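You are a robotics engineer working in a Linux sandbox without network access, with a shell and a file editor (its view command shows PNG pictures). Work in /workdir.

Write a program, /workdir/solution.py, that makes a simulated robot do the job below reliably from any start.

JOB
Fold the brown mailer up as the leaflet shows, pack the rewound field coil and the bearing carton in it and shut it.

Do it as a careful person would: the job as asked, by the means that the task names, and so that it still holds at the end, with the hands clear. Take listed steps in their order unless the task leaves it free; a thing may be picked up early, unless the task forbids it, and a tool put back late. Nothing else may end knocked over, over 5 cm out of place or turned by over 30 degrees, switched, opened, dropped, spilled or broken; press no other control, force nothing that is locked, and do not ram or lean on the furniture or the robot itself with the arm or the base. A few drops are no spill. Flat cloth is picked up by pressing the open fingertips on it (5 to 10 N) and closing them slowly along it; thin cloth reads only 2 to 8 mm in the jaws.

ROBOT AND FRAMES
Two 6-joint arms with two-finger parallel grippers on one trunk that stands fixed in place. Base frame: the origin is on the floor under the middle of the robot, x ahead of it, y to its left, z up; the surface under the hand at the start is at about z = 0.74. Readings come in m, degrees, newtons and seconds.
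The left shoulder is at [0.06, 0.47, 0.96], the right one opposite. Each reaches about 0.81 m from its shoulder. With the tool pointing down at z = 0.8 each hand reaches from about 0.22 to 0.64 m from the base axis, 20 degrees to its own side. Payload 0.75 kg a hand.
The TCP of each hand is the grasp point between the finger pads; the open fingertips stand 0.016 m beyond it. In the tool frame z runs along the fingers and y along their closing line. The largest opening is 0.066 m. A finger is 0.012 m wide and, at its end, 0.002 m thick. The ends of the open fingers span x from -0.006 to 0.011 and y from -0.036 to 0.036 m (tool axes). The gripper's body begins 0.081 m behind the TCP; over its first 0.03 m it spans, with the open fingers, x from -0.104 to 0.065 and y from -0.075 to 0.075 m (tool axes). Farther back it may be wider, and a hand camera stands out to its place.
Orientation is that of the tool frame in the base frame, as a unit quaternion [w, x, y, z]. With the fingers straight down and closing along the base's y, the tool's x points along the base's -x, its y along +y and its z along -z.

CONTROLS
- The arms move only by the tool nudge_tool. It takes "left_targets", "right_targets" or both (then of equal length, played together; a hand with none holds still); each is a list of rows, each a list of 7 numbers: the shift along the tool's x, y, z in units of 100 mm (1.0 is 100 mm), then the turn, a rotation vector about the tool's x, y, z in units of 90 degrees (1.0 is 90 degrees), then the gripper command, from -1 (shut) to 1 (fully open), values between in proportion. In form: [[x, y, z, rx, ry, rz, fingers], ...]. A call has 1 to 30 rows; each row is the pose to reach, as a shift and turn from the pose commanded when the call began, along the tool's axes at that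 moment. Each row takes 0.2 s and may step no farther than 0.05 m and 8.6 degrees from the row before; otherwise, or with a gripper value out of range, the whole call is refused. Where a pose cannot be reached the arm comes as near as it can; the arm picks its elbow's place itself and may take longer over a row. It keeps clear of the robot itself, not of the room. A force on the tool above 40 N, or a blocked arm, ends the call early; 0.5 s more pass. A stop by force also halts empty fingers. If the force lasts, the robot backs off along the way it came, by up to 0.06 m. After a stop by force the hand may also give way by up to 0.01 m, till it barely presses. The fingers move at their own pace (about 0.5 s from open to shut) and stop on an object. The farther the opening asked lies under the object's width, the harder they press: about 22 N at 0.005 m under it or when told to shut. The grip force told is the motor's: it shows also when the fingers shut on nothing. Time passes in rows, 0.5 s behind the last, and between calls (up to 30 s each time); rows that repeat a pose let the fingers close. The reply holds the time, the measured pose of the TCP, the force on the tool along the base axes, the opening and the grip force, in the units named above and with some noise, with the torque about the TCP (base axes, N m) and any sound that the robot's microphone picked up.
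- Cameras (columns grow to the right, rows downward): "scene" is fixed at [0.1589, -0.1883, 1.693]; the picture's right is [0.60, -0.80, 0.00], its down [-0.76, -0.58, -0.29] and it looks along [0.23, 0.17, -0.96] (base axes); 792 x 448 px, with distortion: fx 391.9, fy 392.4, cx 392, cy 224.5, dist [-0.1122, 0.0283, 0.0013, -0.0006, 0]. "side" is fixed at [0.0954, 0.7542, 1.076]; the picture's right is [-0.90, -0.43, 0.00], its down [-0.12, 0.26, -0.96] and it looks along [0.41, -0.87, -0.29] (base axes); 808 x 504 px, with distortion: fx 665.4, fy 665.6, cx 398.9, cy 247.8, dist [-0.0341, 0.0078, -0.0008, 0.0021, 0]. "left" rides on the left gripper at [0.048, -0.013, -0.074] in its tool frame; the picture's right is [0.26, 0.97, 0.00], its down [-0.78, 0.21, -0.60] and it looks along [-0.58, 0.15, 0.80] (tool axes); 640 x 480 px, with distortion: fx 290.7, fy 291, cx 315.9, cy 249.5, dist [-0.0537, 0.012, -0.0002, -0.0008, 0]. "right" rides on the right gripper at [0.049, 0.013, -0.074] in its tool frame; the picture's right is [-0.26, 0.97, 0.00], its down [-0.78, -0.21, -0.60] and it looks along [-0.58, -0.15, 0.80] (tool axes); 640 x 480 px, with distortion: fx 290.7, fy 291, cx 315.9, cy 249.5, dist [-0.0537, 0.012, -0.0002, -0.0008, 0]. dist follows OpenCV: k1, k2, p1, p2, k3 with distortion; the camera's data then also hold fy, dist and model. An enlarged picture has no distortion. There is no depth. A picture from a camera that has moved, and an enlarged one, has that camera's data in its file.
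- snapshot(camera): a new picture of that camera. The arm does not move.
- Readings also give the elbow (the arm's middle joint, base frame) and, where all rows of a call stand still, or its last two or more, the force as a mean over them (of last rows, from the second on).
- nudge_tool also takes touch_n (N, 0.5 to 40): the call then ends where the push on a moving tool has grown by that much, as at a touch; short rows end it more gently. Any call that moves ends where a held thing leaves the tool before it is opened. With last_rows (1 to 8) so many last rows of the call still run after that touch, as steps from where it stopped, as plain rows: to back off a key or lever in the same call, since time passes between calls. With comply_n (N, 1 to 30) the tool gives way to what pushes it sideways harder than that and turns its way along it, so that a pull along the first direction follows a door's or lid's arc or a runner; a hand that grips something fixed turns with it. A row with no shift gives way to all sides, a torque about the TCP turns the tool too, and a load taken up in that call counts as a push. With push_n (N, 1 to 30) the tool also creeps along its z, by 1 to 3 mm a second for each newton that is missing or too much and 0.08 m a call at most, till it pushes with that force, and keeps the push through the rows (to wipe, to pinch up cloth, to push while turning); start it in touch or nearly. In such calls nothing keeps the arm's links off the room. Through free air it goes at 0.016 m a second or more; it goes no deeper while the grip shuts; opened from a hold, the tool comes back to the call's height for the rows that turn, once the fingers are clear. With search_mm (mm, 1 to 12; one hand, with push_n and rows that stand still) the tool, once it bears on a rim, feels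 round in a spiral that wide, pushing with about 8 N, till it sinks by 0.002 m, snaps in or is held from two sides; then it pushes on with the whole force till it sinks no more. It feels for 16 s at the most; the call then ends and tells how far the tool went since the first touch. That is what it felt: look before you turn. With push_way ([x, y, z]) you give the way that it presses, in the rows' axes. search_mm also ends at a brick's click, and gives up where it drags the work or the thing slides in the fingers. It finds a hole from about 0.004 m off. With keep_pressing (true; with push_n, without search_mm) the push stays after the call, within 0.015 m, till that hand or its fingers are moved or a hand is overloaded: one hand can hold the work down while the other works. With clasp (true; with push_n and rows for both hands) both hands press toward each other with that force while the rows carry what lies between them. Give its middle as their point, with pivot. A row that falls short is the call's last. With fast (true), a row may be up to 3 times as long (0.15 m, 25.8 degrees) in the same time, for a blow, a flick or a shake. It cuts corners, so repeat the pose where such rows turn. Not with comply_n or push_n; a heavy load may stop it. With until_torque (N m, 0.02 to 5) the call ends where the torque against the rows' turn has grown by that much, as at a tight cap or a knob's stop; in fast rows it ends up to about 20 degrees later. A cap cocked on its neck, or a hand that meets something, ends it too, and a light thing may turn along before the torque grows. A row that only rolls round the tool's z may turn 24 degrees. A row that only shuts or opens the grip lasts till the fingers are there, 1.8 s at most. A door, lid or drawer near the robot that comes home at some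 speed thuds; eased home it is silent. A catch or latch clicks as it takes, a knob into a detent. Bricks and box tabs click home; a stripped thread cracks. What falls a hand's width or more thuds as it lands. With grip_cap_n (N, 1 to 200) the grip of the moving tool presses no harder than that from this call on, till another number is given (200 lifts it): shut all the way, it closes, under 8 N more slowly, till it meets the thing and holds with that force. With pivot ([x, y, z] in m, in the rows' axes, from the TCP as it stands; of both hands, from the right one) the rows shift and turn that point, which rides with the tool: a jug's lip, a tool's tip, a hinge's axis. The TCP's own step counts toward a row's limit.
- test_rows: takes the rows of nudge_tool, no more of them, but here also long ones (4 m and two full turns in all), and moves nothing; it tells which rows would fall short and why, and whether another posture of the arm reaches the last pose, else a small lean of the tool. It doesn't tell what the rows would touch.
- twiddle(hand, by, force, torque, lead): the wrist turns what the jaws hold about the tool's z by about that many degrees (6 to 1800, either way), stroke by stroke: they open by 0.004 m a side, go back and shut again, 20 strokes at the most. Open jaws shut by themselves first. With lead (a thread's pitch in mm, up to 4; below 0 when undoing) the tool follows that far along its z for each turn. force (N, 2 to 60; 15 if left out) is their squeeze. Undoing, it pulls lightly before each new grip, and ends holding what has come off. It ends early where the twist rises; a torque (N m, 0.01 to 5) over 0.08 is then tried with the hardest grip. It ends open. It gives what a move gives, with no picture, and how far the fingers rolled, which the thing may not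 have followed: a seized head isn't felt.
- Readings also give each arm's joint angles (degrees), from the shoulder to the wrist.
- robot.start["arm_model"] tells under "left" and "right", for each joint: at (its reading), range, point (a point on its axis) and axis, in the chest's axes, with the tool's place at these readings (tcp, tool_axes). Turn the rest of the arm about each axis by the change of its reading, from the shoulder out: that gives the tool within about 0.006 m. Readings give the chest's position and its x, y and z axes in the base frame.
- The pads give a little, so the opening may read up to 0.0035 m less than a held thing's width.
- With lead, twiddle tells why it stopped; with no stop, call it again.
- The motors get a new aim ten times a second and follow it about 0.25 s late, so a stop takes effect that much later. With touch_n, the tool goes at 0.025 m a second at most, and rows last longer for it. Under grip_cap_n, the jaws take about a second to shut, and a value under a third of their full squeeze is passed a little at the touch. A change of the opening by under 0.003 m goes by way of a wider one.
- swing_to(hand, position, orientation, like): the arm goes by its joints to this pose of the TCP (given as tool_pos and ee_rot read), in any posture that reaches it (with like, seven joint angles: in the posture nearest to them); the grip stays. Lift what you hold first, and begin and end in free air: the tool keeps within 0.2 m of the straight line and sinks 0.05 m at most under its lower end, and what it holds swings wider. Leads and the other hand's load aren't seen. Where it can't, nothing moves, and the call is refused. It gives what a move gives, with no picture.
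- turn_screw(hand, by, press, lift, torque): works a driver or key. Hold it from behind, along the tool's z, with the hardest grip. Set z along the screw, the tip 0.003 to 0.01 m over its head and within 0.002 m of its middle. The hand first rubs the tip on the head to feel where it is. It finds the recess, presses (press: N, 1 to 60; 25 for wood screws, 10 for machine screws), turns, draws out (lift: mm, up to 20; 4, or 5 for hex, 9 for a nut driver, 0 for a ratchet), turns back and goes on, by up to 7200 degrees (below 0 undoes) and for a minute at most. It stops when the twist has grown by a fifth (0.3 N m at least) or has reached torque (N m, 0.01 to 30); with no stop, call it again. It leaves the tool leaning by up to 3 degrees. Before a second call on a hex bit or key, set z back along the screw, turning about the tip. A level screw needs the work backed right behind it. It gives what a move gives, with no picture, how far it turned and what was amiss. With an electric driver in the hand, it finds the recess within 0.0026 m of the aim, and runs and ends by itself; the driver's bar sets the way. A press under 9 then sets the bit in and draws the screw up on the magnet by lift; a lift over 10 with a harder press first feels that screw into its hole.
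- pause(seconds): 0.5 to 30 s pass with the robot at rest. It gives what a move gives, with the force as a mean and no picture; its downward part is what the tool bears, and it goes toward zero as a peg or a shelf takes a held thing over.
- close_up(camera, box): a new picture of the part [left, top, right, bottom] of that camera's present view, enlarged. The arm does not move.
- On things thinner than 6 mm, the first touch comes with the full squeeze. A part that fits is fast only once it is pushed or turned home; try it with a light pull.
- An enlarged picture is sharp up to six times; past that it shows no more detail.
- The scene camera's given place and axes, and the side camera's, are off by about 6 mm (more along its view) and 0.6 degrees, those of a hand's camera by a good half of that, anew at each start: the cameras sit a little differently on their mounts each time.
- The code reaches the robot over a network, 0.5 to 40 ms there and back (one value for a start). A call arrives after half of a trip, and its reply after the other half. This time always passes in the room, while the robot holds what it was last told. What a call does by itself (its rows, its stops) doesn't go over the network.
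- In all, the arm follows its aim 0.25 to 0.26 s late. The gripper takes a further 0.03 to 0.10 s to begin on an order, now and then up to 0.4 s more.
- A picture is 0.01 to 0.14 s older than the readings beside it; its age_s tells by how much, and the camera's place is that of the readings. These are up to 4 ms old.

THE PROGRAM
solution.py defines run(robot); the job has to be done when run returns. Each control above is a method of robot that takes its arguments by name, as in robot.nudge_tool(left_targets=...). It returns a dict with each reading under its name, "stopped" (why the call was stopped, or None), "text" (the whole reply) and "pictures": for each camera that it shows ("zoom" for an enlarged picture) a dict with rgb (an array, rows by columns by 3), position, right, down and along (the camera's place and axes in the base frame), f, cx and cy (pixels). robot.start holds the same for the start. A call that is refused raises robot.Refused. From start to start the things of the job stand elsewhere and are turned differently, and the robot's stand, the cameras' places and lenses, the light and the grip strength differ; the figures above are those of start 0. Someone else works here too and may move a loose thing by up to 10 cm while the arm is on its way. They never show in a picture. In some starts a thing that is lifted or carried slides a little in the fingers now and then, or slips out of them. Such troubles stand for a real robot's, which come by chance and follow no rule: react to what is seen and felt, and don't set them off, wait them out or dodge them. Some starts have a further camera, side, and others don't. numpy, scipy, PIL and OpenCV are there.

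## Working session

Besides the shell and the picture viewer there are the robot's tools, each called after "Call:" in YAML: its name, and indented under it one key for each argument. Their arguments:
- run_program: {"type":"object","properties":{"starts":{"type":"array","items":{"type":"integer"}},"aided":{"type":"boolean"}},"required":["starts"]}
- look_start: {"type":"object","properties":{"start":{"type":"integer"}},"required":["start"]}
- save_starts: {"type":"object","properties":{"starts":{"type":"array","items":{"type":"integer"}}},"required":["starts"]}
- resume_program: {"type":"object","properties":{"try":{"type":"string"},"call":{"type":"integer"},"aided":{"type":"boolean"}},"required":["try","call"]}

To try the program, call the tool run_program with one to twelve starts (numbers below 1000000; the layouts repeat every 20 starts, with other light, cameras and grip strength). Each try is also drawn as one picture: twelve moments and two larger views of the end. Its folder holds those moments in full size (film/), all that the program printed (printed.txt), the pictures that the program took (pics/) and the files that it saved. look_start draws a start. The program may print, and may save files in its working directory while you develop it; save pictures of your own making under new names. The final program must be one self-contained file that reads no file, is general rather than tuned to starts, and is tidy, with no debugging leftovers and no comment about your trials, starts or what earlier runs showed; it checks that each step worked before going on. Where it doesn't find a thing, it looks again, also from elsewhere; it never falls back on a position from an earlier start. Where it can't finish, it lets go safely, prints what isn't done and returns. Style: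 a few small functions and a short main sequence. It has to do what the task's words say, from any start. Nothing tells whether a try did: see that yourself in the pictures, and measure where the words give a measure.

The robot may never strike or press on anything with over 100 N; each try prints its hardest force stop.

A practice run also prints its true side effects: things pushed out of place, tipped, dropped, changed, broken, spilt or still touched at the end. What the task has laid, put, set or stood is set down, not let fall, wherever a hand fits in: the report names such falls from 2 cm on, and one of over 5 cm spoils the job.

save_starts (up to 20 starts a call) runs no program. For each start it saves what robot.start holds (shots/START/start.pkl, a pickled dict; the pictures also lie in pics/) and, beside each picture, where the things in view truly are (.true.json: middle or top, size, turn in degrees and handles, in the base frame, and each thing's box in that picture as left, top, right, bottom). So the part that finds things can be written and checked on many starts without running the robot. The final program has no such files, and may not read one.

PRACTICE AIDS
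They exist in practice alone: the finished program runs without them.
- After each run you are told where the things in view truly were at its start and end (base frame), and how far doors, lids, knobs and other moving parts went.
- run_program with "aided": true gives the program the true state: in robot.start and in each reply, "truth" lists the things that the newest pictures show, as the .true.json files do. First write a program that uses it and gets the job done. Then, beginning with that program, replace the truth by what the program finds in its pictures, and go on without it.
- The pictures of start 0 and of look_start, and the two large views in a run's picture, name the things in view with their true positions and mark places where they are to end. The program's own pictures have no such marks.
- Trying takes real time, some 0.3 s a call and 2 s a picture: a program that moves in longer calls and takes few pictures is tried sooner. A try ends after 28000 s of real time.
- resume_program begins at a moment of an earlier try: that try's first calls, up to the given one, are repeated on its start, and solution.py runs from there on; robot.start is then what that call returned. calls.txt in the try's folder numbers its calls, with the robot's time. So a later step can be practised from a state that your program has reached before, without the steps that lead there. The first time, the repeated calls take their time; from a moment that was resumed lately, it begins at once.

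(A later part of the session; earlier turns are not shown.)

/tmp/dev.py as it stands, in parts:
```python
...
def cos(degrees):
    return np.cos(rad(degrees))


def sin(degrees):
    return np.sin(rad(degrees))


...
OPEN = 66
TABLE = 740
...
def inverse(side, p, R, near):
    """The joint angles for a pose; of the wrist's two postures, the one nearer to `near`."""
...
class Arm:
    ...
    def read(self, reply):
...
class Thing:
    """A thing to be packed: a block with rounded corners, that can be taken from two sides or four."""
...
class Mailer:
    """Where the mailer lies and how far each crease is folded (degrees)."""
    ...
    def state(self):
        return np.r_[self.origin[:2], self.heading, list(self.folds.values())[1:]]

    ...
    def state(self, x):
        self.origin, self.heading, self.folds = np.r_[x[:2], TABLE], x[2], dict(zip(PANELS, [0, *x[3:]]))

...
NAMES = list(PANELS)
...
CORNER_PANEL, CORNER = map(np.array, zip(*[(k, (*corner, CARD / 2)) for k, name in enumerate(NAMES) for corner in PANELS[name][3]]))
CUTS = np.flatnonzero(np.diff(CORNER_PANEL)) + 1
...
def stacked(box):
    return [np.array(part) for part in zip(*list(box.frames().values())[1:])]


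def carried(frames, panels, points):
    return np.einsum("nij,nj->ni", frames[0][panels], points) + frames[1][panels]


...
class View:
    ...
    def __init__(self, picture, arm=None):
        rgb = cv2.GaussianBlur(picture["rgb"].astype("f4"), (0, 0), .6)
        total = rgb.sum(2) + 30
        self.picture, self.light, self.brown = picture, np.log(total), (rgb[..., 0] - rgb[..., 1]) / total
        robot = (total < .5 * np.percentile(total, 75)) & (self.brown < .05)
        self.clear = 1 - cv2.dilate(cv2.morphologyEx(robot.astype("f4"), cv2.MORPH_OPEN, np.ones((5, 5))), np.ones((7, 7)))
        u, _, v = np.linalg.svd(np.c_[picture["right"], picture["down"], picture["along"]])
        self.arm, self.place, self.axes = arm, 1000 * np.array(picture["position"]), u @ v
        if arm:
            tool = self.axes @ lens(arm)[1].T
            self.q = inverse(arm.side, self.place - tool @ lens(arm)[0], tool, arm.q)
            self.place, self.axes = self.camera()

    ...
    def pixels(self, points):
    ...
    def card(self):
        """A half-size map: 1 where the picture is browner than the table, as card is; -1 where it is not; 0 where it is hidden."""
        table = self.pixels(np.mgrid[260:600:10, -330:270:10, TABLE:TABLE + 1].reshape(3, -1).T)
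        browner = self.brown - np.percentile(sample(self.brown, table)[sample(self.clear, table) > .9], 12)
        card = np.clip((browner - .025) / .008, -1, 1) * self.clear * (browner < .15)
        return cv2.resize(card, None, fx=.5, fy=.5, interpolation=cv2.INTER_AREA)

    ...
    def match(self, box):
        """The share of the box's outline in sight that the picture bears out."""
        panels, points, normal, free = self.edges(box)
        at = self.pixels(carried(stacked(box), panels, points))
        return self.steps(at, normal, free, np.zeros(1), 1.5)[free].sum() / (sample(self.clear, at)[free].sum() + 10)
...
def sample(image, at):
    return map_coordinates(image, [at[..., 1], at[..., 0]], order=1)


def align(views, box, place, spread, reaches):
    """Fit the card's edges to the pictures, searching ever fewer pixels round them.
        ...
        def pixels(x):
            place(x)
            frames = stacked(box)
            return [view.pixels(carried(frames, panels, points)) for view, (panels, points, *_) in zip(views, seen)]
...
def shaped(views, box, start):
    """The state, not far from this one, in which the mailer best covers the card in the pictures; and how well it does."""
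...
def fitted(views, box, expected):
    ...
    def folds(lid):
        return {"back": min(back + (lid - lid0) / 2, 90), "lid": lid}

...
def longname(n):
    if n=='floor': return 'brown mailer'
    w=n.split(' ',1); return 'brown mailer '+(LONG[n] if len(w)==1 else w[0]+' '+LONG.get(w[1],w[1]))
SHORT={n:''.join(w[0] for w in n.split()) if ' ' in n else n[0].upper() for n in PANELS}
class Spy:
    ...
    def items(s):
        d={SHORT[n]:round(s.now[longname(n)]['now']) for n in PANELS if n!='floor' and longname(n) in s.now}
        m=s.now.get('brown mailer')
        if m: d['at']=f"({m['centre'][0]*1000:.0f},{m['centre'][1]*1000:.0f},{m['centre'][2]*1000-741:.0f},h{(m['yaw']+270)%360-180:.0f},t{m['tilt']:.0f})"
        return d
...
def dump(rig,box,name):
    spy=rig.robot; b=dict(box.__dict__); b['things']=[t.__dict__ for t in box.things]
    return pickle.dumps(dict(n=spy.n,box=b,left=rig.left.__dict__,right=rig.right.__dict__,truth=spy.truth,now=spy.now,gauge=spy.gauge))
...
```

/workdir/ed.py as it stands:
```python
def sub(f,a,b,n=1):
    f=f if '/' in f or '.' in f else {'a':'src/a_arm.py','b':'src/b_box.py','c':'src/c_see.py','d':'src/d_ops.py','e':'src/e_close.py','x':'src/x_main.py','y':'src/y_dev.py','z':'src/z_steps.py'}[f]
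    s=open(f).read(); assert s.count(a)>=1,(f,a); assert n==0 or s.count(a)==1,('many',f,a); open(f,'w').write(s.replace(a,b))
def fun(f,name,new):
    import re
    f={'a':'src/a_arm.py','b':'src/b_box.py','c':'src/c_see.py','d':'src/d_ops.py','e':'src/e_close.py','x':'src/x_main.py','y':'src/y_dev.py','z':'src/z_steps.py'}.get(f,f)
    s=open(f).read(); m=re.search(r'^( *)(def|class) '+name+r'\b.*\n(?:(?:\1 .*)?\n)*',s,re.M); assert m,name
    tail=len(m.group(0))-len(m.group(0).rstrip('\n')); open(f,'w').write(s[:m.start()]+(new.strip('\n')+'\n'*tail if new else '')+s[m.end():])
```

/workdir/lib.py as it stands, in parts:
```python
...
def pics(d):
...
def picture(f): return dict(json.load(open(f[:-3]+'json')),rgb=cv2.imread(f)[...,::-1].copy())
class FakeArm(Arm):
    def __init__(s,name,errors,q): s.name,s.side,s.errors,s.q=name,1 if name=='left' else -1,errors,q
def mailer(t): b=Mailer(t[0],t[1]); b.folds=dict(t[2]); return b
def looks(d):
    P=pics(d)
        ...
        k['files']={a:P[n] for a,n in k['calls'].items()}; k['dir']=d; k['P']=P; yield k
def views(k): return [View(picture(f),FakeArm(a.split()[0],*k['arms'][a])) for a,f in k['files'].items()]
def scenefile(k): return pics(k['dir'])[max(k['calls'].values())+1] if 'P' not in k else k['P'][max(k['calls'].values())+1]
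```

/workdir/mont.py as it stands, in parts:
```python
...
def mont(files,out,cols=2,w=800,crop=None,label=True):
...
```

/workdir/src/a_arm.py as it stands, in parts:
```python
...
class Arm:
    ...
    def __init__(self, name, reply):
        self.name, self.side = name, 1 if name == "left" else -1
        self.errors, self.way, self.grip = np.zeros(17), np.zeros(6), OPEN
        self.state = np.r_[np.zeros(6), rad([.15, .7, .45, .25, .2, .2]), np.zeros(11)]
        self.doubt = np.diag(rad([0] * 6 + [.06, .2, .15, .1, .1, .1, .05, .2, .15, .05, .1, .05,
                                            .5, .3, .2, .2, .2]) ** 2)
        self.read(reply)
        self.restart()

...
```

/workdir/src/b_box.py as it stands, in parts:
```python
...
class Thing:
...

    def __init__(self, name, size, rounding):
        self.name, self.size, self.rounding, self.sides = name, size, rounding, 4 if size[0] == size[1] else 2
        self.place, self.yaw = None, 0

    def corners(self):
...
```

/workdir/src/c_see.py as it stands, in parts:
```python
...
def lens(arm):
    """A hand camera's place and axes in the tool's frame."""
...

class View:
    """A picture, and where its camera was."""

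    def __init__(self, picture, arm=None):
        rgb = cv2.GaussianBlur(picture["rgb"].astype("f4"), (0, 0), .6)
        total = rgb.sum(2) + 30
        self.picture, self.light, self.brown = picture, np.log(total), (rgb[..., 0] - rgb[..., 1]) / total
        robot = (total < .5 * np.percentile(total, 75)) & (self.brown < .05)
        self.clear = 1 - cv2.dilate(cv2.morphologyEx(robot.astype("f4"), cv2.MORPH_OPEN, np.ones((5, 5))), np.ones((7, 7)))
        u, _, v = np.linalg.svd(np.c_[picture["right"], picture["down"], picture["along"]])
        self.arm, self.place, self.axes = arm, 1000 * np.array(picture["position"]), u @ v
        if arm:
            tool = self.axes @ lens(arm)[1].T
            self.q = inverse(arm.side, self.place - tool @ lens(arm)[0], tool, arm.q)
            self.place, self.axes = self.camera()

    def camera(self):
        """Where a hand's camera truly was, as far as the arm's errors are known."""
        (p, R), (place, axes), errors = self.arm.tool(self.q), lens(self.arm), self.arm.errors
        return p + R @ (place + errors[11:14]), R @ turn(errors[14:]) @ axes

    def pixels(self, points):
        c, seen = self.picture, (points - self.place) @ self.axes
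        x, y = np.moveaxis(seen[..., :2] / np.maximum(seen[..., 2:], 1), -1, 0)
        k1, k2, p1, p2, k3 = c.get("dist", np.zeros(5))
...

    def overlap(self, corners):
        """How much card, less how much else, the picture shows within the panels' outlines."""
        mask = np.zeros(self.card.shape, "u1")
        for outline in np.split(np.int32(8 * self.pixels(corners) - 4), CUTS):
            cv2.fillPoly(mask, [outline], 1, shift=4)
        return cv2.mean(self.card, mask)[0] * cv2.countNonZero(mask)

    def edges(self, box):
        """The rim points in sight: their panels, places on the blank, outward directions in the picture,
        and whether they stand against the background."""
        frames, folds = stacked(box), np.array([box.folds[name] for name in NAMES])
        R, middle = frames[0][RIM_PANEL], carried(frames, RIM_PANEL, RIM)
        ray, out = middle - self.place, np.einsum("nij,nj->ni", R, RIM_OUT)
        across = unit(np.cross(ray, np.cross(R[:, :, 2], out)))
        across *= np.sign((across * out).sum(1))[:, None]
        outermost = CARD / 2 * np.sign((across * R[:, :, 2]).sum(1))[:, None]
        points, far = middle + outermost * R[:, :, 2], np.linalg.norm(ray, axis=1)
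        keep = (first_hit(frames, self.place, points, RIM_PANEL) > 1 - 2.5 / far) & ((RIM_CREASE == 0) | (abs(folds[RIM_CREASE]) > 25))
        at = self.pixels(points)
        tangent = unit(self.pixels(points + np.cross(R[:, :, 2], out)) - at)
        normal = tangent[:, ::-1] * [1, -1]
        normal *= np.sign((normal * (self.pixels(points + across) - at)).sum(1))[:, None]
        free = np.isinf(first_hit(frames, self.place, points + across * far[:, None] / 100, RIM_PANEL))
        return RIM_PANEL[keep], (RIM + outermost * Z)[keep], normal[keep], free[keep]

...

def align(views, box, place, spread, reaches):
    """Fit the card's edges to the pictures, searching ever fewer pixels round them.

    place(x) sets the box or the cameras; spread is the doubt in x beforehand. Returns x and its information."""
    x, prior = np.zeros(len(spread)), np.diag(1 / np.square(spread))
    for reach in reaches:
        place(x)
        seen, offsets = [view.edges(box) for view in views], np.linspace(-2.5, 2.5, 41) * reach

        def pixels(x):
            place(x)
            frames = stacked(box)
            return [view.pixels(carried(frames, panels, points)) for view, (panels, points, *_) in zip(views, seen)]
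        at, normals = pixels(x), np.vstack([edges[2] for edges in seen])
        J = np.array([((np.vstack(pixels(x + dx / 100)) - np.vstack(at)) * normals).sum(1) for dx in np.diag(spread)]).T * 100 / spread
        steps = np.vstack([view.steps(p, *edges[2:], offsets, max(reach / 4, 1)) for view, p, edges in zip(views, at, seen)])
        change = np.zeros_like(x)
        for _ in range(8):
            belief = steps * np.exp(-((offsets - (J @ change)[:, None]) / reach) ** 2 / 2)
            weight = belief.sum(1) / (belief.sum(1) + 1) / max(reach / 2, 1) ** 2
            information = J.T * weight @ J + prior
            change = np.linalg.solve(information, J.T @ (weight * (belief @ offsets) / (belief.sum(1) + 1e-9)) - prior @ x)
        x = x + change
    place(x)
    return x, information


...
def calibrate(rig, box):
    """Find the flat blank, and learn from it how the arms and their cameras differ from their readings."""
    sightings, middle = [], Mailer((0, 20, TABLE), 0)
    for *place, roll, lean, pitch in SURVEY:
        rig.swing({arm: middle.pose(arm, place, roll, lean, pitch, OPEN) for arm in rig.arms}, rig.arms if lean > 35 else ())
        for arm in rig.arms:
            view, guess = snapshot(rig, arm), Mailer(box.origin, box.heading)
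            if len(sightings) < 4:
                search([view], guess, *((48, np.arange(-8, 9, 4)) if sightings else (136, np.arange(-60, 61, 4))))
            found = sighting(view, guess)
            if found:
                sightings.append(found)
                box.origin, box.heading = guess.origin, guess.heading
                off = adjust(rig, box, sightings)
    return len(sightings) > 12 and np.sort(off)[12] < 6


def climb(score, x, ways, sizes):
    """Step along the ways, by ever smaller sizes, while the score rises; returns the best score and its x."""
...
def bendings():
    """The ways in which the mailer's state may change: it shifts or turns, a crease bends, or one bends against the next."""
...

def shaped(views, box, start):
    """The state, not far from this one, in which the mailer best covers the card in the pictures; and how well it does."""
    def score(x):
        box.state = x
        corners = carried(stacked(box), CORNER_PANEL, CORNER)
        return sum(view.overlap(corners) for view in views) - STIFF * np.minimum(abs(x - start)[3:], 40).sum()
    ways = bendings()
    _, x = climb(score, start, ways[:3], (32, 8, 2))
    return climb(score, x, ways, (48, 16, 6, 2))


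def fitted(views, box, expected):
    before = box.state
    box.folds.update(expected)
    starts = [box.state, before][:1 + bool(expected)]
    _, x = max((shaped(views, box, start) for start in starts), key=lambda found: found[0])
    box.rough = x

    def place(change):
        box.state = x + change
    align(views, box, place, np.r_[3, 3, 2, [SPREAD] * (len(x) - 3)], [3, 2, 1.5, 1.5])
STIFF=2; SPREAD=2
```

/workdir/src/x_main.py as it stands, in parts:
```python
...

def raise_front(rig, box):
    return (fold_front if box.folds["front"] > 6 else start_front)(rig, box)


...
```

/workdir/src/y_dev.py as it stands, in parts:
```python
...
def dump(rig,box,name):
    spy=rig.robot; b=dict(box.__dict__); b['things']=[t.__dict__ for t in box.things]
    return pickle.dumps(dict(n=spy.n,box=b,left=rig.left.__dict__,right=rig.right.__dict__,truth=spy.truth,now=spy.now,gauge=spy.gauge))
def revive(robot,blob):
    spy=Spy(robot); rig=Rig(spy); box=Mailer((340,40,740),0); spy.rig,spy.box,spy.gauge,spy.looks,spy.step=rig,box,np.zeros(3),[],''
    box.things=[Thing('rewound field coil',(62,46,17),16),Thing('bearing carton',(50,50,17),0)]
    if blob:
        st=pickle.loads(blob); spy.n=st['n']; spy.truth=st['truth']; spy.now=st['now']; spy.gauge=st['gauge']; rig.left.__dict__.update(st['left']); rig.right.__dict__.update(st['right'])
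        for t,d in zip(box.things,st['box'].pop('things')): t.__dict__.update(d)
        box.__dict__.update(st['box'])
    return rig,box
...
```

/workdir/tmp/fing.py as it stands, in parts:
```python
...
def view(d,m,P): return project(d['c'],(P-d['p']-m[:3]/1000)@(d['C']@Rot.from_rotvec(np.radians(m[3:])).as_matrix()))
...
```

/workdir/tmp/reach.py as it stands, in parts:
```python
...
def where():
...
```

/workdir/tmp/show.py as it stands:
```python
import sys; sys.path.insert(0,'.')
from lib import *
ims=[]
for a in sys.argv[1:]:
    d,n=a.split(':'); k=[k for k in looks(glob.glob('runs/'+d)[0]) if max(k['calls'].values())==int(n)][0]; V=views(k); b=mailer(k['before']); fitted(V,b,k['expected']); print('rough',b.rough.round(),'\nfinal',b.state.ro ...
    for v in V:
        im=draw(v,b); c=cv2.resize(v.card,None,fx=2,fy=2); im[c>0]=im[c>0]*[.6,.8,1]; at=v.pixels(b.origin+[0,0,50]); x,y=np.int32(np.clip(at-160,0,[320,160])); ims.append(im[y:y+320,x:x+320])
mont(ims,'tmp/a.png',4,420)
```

View /workdir/tmp/a.png

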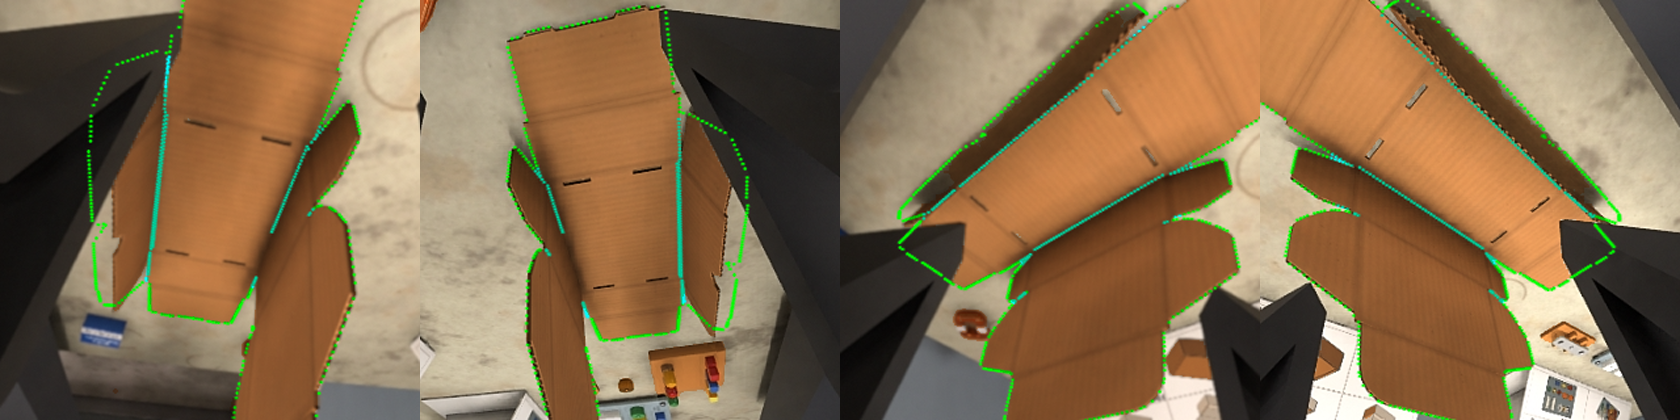

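```bash
cd /workdir && cat > tmp/stat.py <<'E'
import sys; sys.path.insert(0,'.')
from lib import *
ims=[]
for d in sorted(glob.glob('runs/052_*')):
    K=[k for k in looks(d) if k['kind']=='look']; H=np.zeros((2,90,90))
    for k in K[1::3]:
        b=mailer(k['true']); P=carried(stacked(b),CORNER_PANEL,CORNER)
        for v in views(k):
            m=np.zeros(v.brown.shape,'u1')
            for o in np.split(np.int32(16*v.pixels(P)),CUTS): cv2.fillPoly(m,[o],1,shift=4)
            g=v.pixels(np.mgrid[260:600:10,-330:270:10,740:741].reshape(3,-1).T); ok=sample(v.clear,g)>.9; t=np.percentile(sample(v.brown,g)[ok],12); l=np.median(sample(v.light,g)[ok])
            ins=(cv2.erode(m,np.ones((5,5)))>0)&(v.clear>0); out=(cv2.dilate(m,np.ones((41,41)))>0)&(cv2.dilate(m,np.ones((7,7)))==0)&(v.clear>0)
            for h,s in zip(H,(ins,out)): h+=np.histogram2d((l-v.light)[s],(v.brown-t)[s],90,[[-.6,2.1],[-.03,.15]])[0]
    im=np.zeros((90,90,3),'u1'); im[...,2]=np.clip(np.log1p(H[0]/10)*45,0,255); im[...,1]=np.clip(np.log1p(H[1]/10)*45,0,255); im=cv2.resize(im,None,fx=4,fy=4,interpolation=0)
    for x in (0,.025,.05,.1): im[:,int((x+.03)/.18*360)]=110
    for y in (0,.5,1,1.5): im[int((y+.6)/2.7*360)]=110
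    ims.append(im)
mont(ims,'tmp/a.png',4,300)
E
python3 tmp/stat.py
```

```text
(no output)
```

View /workdir/tmp/a.png

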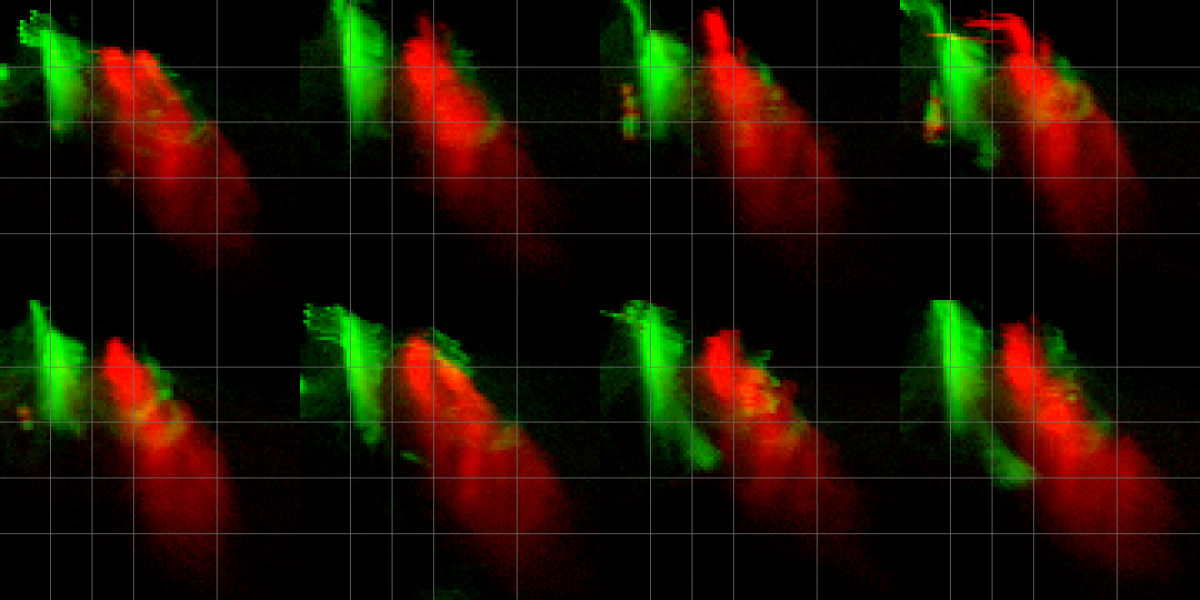

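```bash
cd /workdir && python3 - <<'E'
from ed import *
sub('c','''        browner = self.brown - np.percentile(sample(self.brown, table)[sample(self.clear, table) > .9], 12)
        card = np.clip((browner - .025) / .008, -1, 1) * self.clear * (browner < .15)
''','''        table = table[sample(self.clear, table) > .9]
        browner = self.brown - np.percentile(sample(self.brown, table), 12)
        shade = np.clip((np.median(sample(self.light, table)) - self.light - .3) / .6, 0, 1)
        card = np.clip((browner - .025 - .025 * shade) / (.008 + .012 * shade), -1, 1) * self.clear * (browner < .15)
''')
sub('c','''        self.clear = 1 - cv2.dilate(cv2.morphologyEx(robot.astype("f4"), cv2.MORPH_OPEN, np.ones((5, 5))), np.ones((7, 7)))
''','''        robot = cv2.dilate(cv2.morphologyEx(robot.astype("f4"), cv2.MORPH_OPEN, np.ones((5, 5))), np.ones((7, 7)))
        self.clear, self.glare = 1 - robot, rgb[..., 0] > 249
''')
sub('c',"* self.clear * (browner < .15)\n        return cv2.resize(card, None","* self.clear * (browner < .15)\n        return cv2.resize(np.maximum(card, self.glare - 1.), None")
E
cat > tmp/ev.py <<'E'
import sys,time; sys.path.insert(0,'.')
import lib
from lib import *
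from multiprocessing import Pool
cv2.setNumThreads(1)
o=dict(a.split('=') for a in sys.argv[2:]); step=int(o.pop('n',1)); use=eval(o.pop('use','slice(None)')); only=o.pop('only',''); lim=float(o.pop('lim',9)); kick=float(o.pop('kick',0)); mode=o.pop('mode','')
for k,v in o.items(): setattr(lib,k,eval(v))
def one(k,folds=None):
    V=views(k)[use]; b=mailer(k['before']); t=mailer(k['true']); t0=time.process_time(); rng=np.random.default_rng(max(k['calls'].values()))
    if folds: b.folds=dict(folds)
    if kick: a=rng.uniform(0,360); b.origin=b.origin+kick*np.array([cos(a),sin(a),0]); b.heading+=rng.uniform(-.3,.3)*kick
    r=fitted(V,b,k['expected']); seen=np.array([1,1,1]+[longname(n) in k['seen'] for n in NAMES[1:]],bool)
    return k['dir'][-2:],max(k['calls'].values()),k['step'],np.where(seen,b.state-t.state,np.nan),np.where(seen,getattr(b,'rough',b.state)-t.state,np.nan),t.state,time.process_time()-t0,np.mean([v.match(b) for v in V]),b.folds
def seq(K):
    R=[]
    for k in K: R.append(one(k,R and R[-1][-1]))
    return R
KK=[[k for k in looks(d) if k['kind']=='look' and only in k['step']] for g in sys.argv[1].split(',') for d in sorted(glob.glob('runs/'+g+'*'))]
if mode=='fail': KK=[[dict(a,before=a['true'],expected=b['expected']) for a,b in zip(K,K[1:]) if b['expected']] for K in KK]
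if mode=='blind': KK=[[dict(a,expected={}) for a in K if a['expected']] for K in KK]
R=sum(Pool(2).map(seq,KK,1),[]) if mode=='seq' else Pool(2).map(one,sum(KK,[])[::step],1); pickle.dump(R,open('tmp/ev.pkl','wb')); N=['x','y','h']+[SHORT[n] for n in NAMES[1:]]
print(mode,len(R),'looks; s each',np.mean([r[6] for r in R]).round(1),'match',np.percentile([r[7] for r in R],[0,10,50]))
for j,t in (3,'final'),:
    E=np.array([r[j] for r in R]); print(t,' '.join(f'{n}:{np.sqrt(np.nanmean(e**2)):.1f}' for n,e in zip(N,E.T)))
L=[lim/2.5]*3+[lim*(2 if n in('lt','li','rt','ri') else 1) for n in N[3:]]
bad=[(r,[i for i in range(19) if abs(r[3][i])>L[i] and not (r[5][5]>80 and N[i] in('lw','rw','T'))]) for r in R]; bad=[b for b in bad if b[1]]; print(len(bad),'bad')
for r,I in bad[:14]: print(*r[:3],f'm{r[7]:.2f}',' '.join(f'{N[i]}={r[5][i]+r[3][i]:.0f}/{r[5][i]:.0f}' for i in I))
E
export OMP_NUM_THREADS=1 OPENBLAS_NUM_THREADS=1; time python3 tmp/ev.py 052 lim=7 mode=seq 2>&1 | tail -20;  python3 tmp/ev.py 052 lim=7 mode=fail n=2 2>&1 | tail -20
```

```text
seq 199 looks; s each 2.9 match [0.63 0.72 0.82]
final x:0.4 y:0.5 h:0.1 F:0.6 B:0.4 L:1.6 T:4.5 lfe:2.8 lbe:3.3 lw:1.1 lo:1.6 lt:15.4 li:26.9 rfe:3.9 rbe:2.0 rw:2.7 ro:0.7 rt:11.8 ri:4.1
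77 bad
20 327 sideL m0.80 lt=37/81 li=6/99
20 352 sideR m0.81 lo=97/90 lt=33/81 li=5/98
20 393 sideR m0.83 lo=97/90 lt=32/81 li=5/98
20 417 coil m0.84 lo=97/90 lt=32/81 li=6/98
20 440 carton m0.86 lt=35/81 li=6/98
20 464 crease m0.86 lt=37/81 li=8/98 rt=66/82
20 492 wingL m0.86 lt=38/81 li=10/98 rt=65/82
20 521 wingR m0.86 lt=37/81 li=9/98 rt=64/82
20 554 lid m0.85 li=4/98 rt=64/83
22 450 carton m0.90 lt=66/82
22 474 crease m0.90 lt=65/82 rt=67/84
22 502 wingL m0.90 lt=67/82 rt=65/84
22 531 wingR m0.91 lt=66/82 rt=65/84
22 565 lid m0.86 rt=64/85
fail 57 looks; s each 3.3 match [0.65 0.74 0.84]
final x:0.4 y:0.6 h:0.1 F:0.6 B:0.5 L:1.0 T:1.5 lfe:0.5 lbe:1.1 lw:0.8 lo:0.9 lt:3.7 li:2.1 rfe:1.7 rbe:1.8 rw:0.8 ro:0.6 rt:3.1 ri:1.8
0 bad
real	6m3.729s
user	10m19.935s
sys	0m3.328s
```

```bash
cd /workdir && python3 - <<'E'
from ed import *
fun('c','fitted','''def fitted(views, box, expected):
    """Find the mailer in the pictures, folded as expected, as it was before, or otherwise."""
    before = box.state
    box.folds.update(expected)
    starts = [box.state, before][:1 + bool(expected)]
    _, box.state = max((shaped(views, box, start) for start in starts), key=lambda found: found[0])
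    for side in "left ", "right ":
        if box.folds[side + "outer"] > 78:  # it stays upright only on its tabs, and then hides these creases
            box.folds.update({side + part: 90 for part in ("outer", "top", "inner", "front ear", "back ear")})
    rough = box.rough = box.state

    def place(change):
        box.state = rough + change
    align(views, box, place, np.r_[3, 3, 2, [SPREAD] * (len(rough) - 3)], [3, 2, 1.5, 1.5])
''')
E
export OMP_NUM_THREADS=1 OPENBLAS_NUM_THREADS=1; time python3 tmp/ev.py 052 lim=6 mode=seq 2>&1 | tail -20;  python3 tmp/ev.py 052 lim=7 kick=110 n=3 2>&1 | tail -20
```

```text
seq 199 looks; s each 2.9 match [0.63 0.72 0.82]
final x:0.4 y:0.5 h:0.1 F:0.7 B:0.4 L:1.6 T:4.5 lfe:2.0 lbe:1.4 lw:1.1 lo:1.0 lt:4.5 li:4.6 rfe:3.5 rbe:2.0 rw:2.6 ro:0.6 rt:3.2 ri:4.1
11 bad
25 33 warm m0.67 lfe=-9/-0 rfe=27/-0
26 255 earsR m0.78 rfe=106/90
26 280 sideL m0.75 rfe=106/90
26 321 sideL m0.85 rfe=107/90
26 346 sideR m0.84 rfe=107/90
29 238 earsL m0.73 lfe=106/89
29 265 earsR m0.78 lfe=102/89
29 290 sideL m0.81 lfe=102/89
36 198 earsL m0.78 T=-47/0
36 278 sideL m0.82 lbe=96/90
36 319 sideL m0.86 rbe=93/87
 67 looks; s each 3.1 match [0.43 0.73 0.82]
final x:0.4 y:0.5 h:22.0 F:0.7 B:0.3 L:3.3 T:1.8 lfe:0.6 lbe:1.4 lw:12.1 lo:1.1 lt:4.0 li:4.4 rfe:1.6 rbe:1.0 rw:10.2 ro:0.7 rt:3.5 ri:3.9
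3 bad
20 33 warm m0.73 rt=-14/0
20 261 earsR m0.81 rfe=97/88
22 474 crease m0.43 h=181/1 L=-19/1 lbe=97/90 lw=82/1 rw=77/1
real	5m58.610s
user	10m20.376s
sys	0m3.257s
```

```bash
cd /workdir && export OMP_NUM_THREADS=1 OPENBLAS_NUM_THREADS=1; sed -i 's/c=cv2.resize(v.card,None,fx=2,fy=2); im\[c>0\]=im\[c>0\]\*\[.6,.8,1\]; at=.*/c=cv2.resize(v.card,None,fx=2,fy=2); im[c>0]=im[c>0]*[.5,.7,1]; im[c==0]=im[c==0]*[1,.6,.6]; ims.append(im)/; s/4,420/4,470/' tmp/show.py; python3 tmp/show.py 052_start25:33 052_start36:198 | grep final
```

```text
final [254.  75.  16. -47.  -0.   1.  -2.  -9.   1.  -0.   1.   3.  -5.  27.   0.  -0.  -0.   1.  -1.] 
final [349.  43.  -0.  86.  88.   0.   1. -10. -20.  -1.  -1.   1.   1. -10. -19.   0.  -1.   2.   0.] 
```

View /workdir/tmp/a.png

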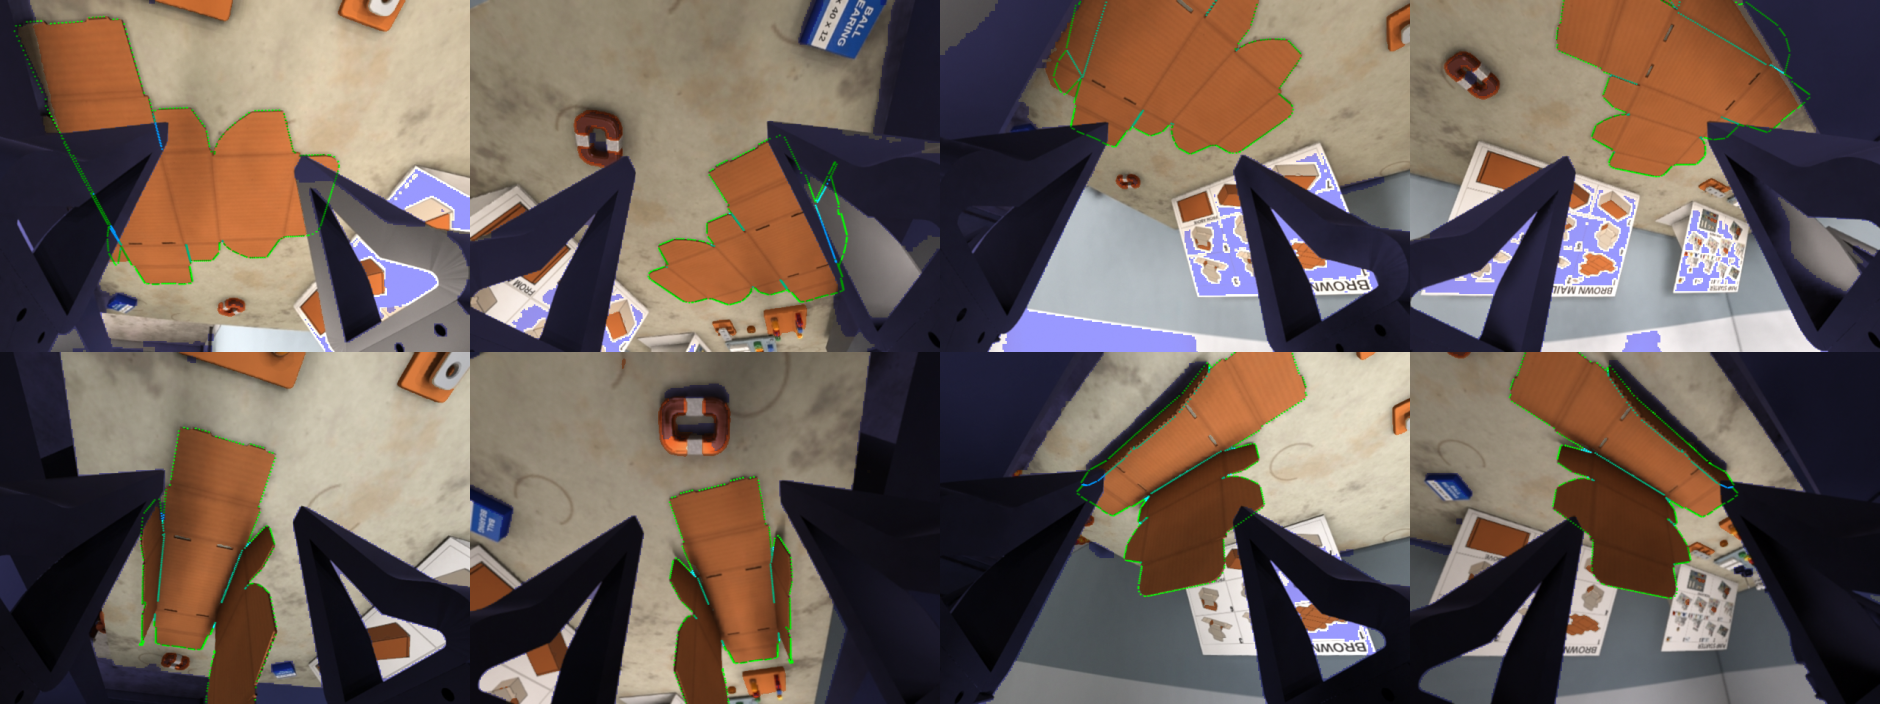

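```bash
cd /workdir && python3 - <<'E'
from ed import *
s=open('src/c_see.py').read()
a=s.index('class View:'); b=s.index('    def camera(self):')
s=s[:a]+'''class View:
    """A hand camera's picture, and where the camera was."""

    def __init__(self, picture, arm):
        red, green, blue = np.moveaxis(cv2.GaussianBlur(picture["rgb"].astype("f4"), (0, 0), .6), 2, 0)
        total = red + green + blue + 30
        self.picture, self.arm, self.light, self.glare = picture, arm, np.log(total), red > 249
        self.brown, self.yellow = (red - green) / total, (green - blue) / total
        dark = (total < .5 * np.percentile(total, 75)) & (self.brown < .05)
        self.dark = cv2.morphologyEx(dark.astype("f4"), cv2.MORPH_OPEN, np.ones((5, 5)))
        self.clear = 1 - cv2.dilate(np.maximum(self.dark, arm.fingers), np.ones((7, 7)))
        u, _, v = np.linalg.svd(np.c_[picture["right"], picture["down"], picture["along"]])
        tool = u @ v @ lens(arm)[1].T
        self.q = inverse(arm.side, 1000 * np.array(picture["position"]) - tool @ lens(arm)[0], tool, arm.q)
        self.place, self.axes = self.camera()

'''+s[b:]
a=s.index('    def overlap(self'); b=s.index('    def edges(self')
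s=s[:a]+s[b:]
s=s.replace('''def align(views''','''def within(image, outlines):
    """The sum of an image within the outlines, and the area of these."""
    mask = np.zeros(image.shape, "u1")
    for outline in outlines:
        cv2.fillPoly(mask, [np.int32(16 * outline)], 1, shift=4)
    area = cv2.countNonZero(mask)
    return cv2.mean(image, mask)[0] * area, area


def align(views''')
s=s[:s.index('def shaped(')]+'''def shaped(views, box, start):
    """How well the mailer can be made to cover the card in the pictures, starting from this state, and in which state."""
    def score(x):
        box.state = x
        corners = carried(stacked(box), CORNER_PANEL, CORNER)
        if corners[:, 2].min() < TABLE - 8 or x[3:].min() < -32:
            return -np.inf
        covered = sum(within(view.card, np.split(view.pixels(corners) / 2 - .25, CUTS))[0] for view in views)
        return covered - STIFF * np.minimum(abs(x - start)[3:], 40).sum()
    ways = bendings()
    _, x = climb(score, start, [*ways[:2], ways[2] / 4], (48, 16, 4))
    return climb(score, x, ways, (48, 16, 6, 2))


def fitted(views, box, expected):
    """Find the mailer in the pictures: folded as expected, as it was before, or otherwise. Tells whether it is there."""
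    before = box.state
    box.folds.update(expected)
    starts = [box.state, before][:1 + bool(expected)]
    _, box.state = max((shaped(views, box, start) for start in starts), key=lambda found: found[0])
    for side in "left ", "right ":
        if box.folds[side + "outer"] > 78:  # it stays upright only on its tabs, and then hides these creases
            box.folds.update({side + part: 90 for part in ("outer", "top", "inner", "front ear", "back ear")})
    rough = box.rough = box.state

    def place(change):
        box.state = rough + change
    align(views, box, place, np.r_[3, 3, 2, [SPREAD] * (len(rough) - 3)], [3, 2, 1.5, 1.5])
    return np.mean([view.match(box) for view in views]) > .55
STIFF=4; SPREAD=2


def located(views, box, thing):
    """Find a thing by its colour, size and shape; its place is None if it is not in the pictures."""
    masks = [thing.colour(view).astype("f4") for view in views]
    grid = np.moveaxis(np.mgrid[130:740:4, -480:330:4, TABLE + 14:TABLE + 15][..., 0], 0, -1)
    votes = sum(sample(mask, view.pixels(grid)) for mask, view in zip(masks, views))
    peak = grid.reshape(-1, 3)[np.argmax(cv2.blur(votes, (13, 13)) - 2 * cv2.blur(votes, (29, 29)))]

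    def covered(x):
        thing.place, thing.yaw = np.r_[x[:2], TABLE], x[2]
        return np.array([within(mask, [cv2.convexHull(np.float32(view.pixels(thing.corners())))]) for mask, view in zip(masks, views)])
    _, x = max((climb(lambda x: covered(x)[:, 0].sum(), np.r_[peak[:2], yaw], np.diag([1, 1, 3]), (6, 2, .5)) for yaw in (0, 60, 120)),
               key=lambda found: found[0])
    thing.share = max(filled / (area + 100) for filled, area in covered(x))
    if thing.share < .25:
        thing.place = None
    return thing.place is not None
'''
s=s.replace('''    return len(sightings) > 12 and''','''    for arm in rig.arms:
        arm.fingers = np.float32(np.mean(dark[arm], 0) > .45)
    return len(sightings) > 12 and''').replace("sightings, middle = [], Mailer((0, 20, TABLE), 0)","sightings, dark, middle = [], {arm: [] for arm in rig.arms}, Mailer((0, 20, TABLE), 0)").replace('''            if len(sightings) < 4:''','''            dark[arm].append(view.dark)
            if len(sightings) < 4:''')
open('src/c_see.py','w').write(s)
sub('a',"self.errors, self.way, self.grip = np.zeros(17), np.zeros(6), OPEN","self.errors, self.way, self.grip, self.fingers = np.zeros(17), np.zeros(6), OPEN, 0")
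sub('b','''    def __init__(self, name, size, rounding):
        self.name, self.size, self.rounding, self.sides = name, size, rounding, 4 if size[0] == size[1] else 2
        self.place, self.yaw = None, 0
''','''    def __init__(self, name, size, rounding, colour):
        self.name, self.size, self.rounding, self.colour = name, size, rounding, colour
        self.place, self.yaw, self.sides = None, 0, 4 if size[0] == size[1] else 2
''')
sub('x','def raise_front(','''def copper(view):
    return (view.brown > .17) & (view.yellow > .2 * view.brown)


def blue(view):
    return view.brown + view.yellow < -.14


def contents():
    return [Thing("field coil", (62, 46, 17), 16, copper), Thing("bearing carton", (50, 50, 17), 0, blue)]


def raise_front(''')
sub('y',"[Thing('rewound field coil',(62,46,17),16),Thing('bearing carton',(50,50,17),0)]","contents()")
sub('x','"field coil"','"rewound field coil"')
sub('y',"[t.__dict__ for t in box.things]","[dict(place=t.place,yaw=t.yaw) for t in box.things]")
s=open('lib.py').read()
s=s.replace("s.name,s.side,s.errors,s.q=name,1 if name=='left' else -1,errors,q","s.name,s.side,s.errors,s.q,s.fingers=name,1 if name=='left' else -1,errors,q,0")
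s=s[:s.index('def views(k)')]+'''import functools
@functools.cache
def fingers(d,name):
    F=[f for f in pics(d).values() if f.endswith(name+'.png')][:8]; a=FakeArm(name,np.zeros(17),np.zeros(6))
    return np.float32(np.mean([View(picture(f),a).dark for f in F],0)>.45)
def views(k):
    V=[]
    for a,f in k['files'].items():
        arm=FakeArm(a.split()[0],*k['arms'][a]); arm.fingers=fingers(k['dir'],arm.name); V.append(View(picture(f),arm))
    return V
'''
open('lib.py','w').write(s)
E
cat > tmp/th.py <<'E'
import sys,time; sys.path.insert(0,'.')
from lib import *
from multiprocessing import Pool
cv2.setNumThreads(1)
def one(k):
    V=views(k); b=mailer(k['true']); out=[]
    for t in contents():
        if t.name not in k['things'] or k['kind']=='spot' and t.name.split()[-1]!=k['step']: continue
        p,yaw,when=k['things'][t.name]; t0=time.process_time(); ok=located(V,b,t); inside=np.linalg.norm((p-b.origin)[:2])<80; per=360/t.sides
        out.append((k['dir'][-2:],max(k['calls'].values()),k['kind']+('-in' if inside else '')+('-shut' if b.folds['lid']>30 else ''),t.name.split()[-1],t.share,np.linalg.norm((t.place-p)[:2]) if ok else np.nan,(t.yaw-yaw+per/2)%per-per/2,time.process_time()-t0))
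    return out
K=[k for d in sorted(glob.glob('runs/052*')) for i,k in enumerate(looks(d)) if k['kind']=='spot' or i>14]
R=sum(Pool(2).map(one,K),[]); print('s',np.mean([r[-1] for r in R]))
for key in sorted({r[2:4] for r in R}):
    S=np.array([r[4:7] for r in R if r[2:4]==key]); print(key,len(S),'lost',np.isnan(S[:,1]).sum(),'share',np.percentile(S[:,0],[0,50,100]),'off',np.nanpercentile(S[:,1],[50,90,100]),'yaw',np.percentile(abs(S[:,2]),[50,90,100]))
print([r[:4] for r in R if not r[5]<6 and 'shut' not in r[2]][:12])
E
export OMP_NUM_THREADS=1 OPENBLAS_NUM_THREADS=1; python3 tmp/th.py 2>&1 | grep -v Warn | tail -14
```

```text
  return _nanquantile_unchecked(
s 0.4449633783157898
('look', 'carton') 24 lost 0 share [0.51 0.61 0.73] off [0.95 4.14 6.05] yaw [1.88 3.61 4.04]
('look', 'coil') 16 lost 0 share [0.45 0.57 0.63] off [1.14 2.52 5.06] yaw [1.75 6.89 9.95]
('look-in', 'carton') 49 lost 1 share [0.2  0.46 0.58] off [4.58 6.56 8.  ] yaw [2.05 6.15 7.96]
('look-in', 'coil') 57 lost 0 share [0.53 0.61 0.66] off [1.79 2.72 3.64] yaw [1.55 4.6  6.62]
('look-in-shut', 'carton') 6 lost 6 share [0. 0. 0.] off [nan nan nan] yaw [4.45 5.6  5.88]
('look-in-shut', 'coil') 6 lost 6 share [0.   0.04 0.24] off [nan nan nan] yaw [ 6.92 67.36 73.05]
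('spot', 'carton') 16 lost 1 share [0.2  0.47 0.59] off [1.17 5.9  7.05] yaw [0.85 2.44 3.05]
('spot', 'coil') 16 lost 0 share [0.27 0.55 0.91] off [  1.2  174.78 227.79] yaw [ 1.54 59.94 81.55]
[('20', 492, 'look-in', 'carton'), ('20', 521, 'look-in', 'carton'), ('22', 405, 'spot', 'coil'), ('22', 450, 'look-in', 'carton'), ('23', 458, 'look-in', 'carton'), ('23', 487, 'look-in', 'carton'), ('25', 415, 'look', 'carton'), ('25', 528, 'look-in', 'carton'), ('26', 631, 'look-in', 'carton'), ('29', 422, 'spot', 'carton'), ('35', 388, 'spot', 'coil'), ('35', 391, 'spot', 'coil')]
```

```bash
cd /workdir && export OMP_NUM_THREADS=1 OPENBLAS_NUM_THREADS=1; cat > tmp/th2.py <<'E'
import sys; sys.path.insert(0,'.')
from lib import *
ims=[]
for a in sys.argv[1:]:
    d,n,j=a.split(':'); k=[k for k in looks(glob.glob('runs/'+d)[0]) if max(k['calls'].values())==int(n)][0]; V=views(k); t=contents()[int(j)]; v=V[-1]; im=v.picture['rgb'][...,::-1].copy(); m=t.colour(v); im[m]=im[m]*[.4,1,.4]+[0,0,0]; im[m,1]=200
    if located(V,mailer(k['true']),t): cv2.polylines(im,[np.int32(cv2.convexHull(np.float32(v.pixels(t.corners()))))],1,(0,0,255))
    p,t.yaw,_=k['things'][t.name]; t.place=np.r_[p[:2],740]; cv2.polylines(im,[np.int32(cv2.convexHull(np.float32(v.pixels(t.corners()))))],1,(0,255,255)); ims.append(im[:340,90:550])
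mont(ims,'tmp/a.png',3,460)
E
python3 tmp/th2.py 052_start22:405:0 052_start35:388:0 052_start29:422:1 052_start29:425:1 052_start20:492:1 052_start25:415:1
```

```text
(no output)
```

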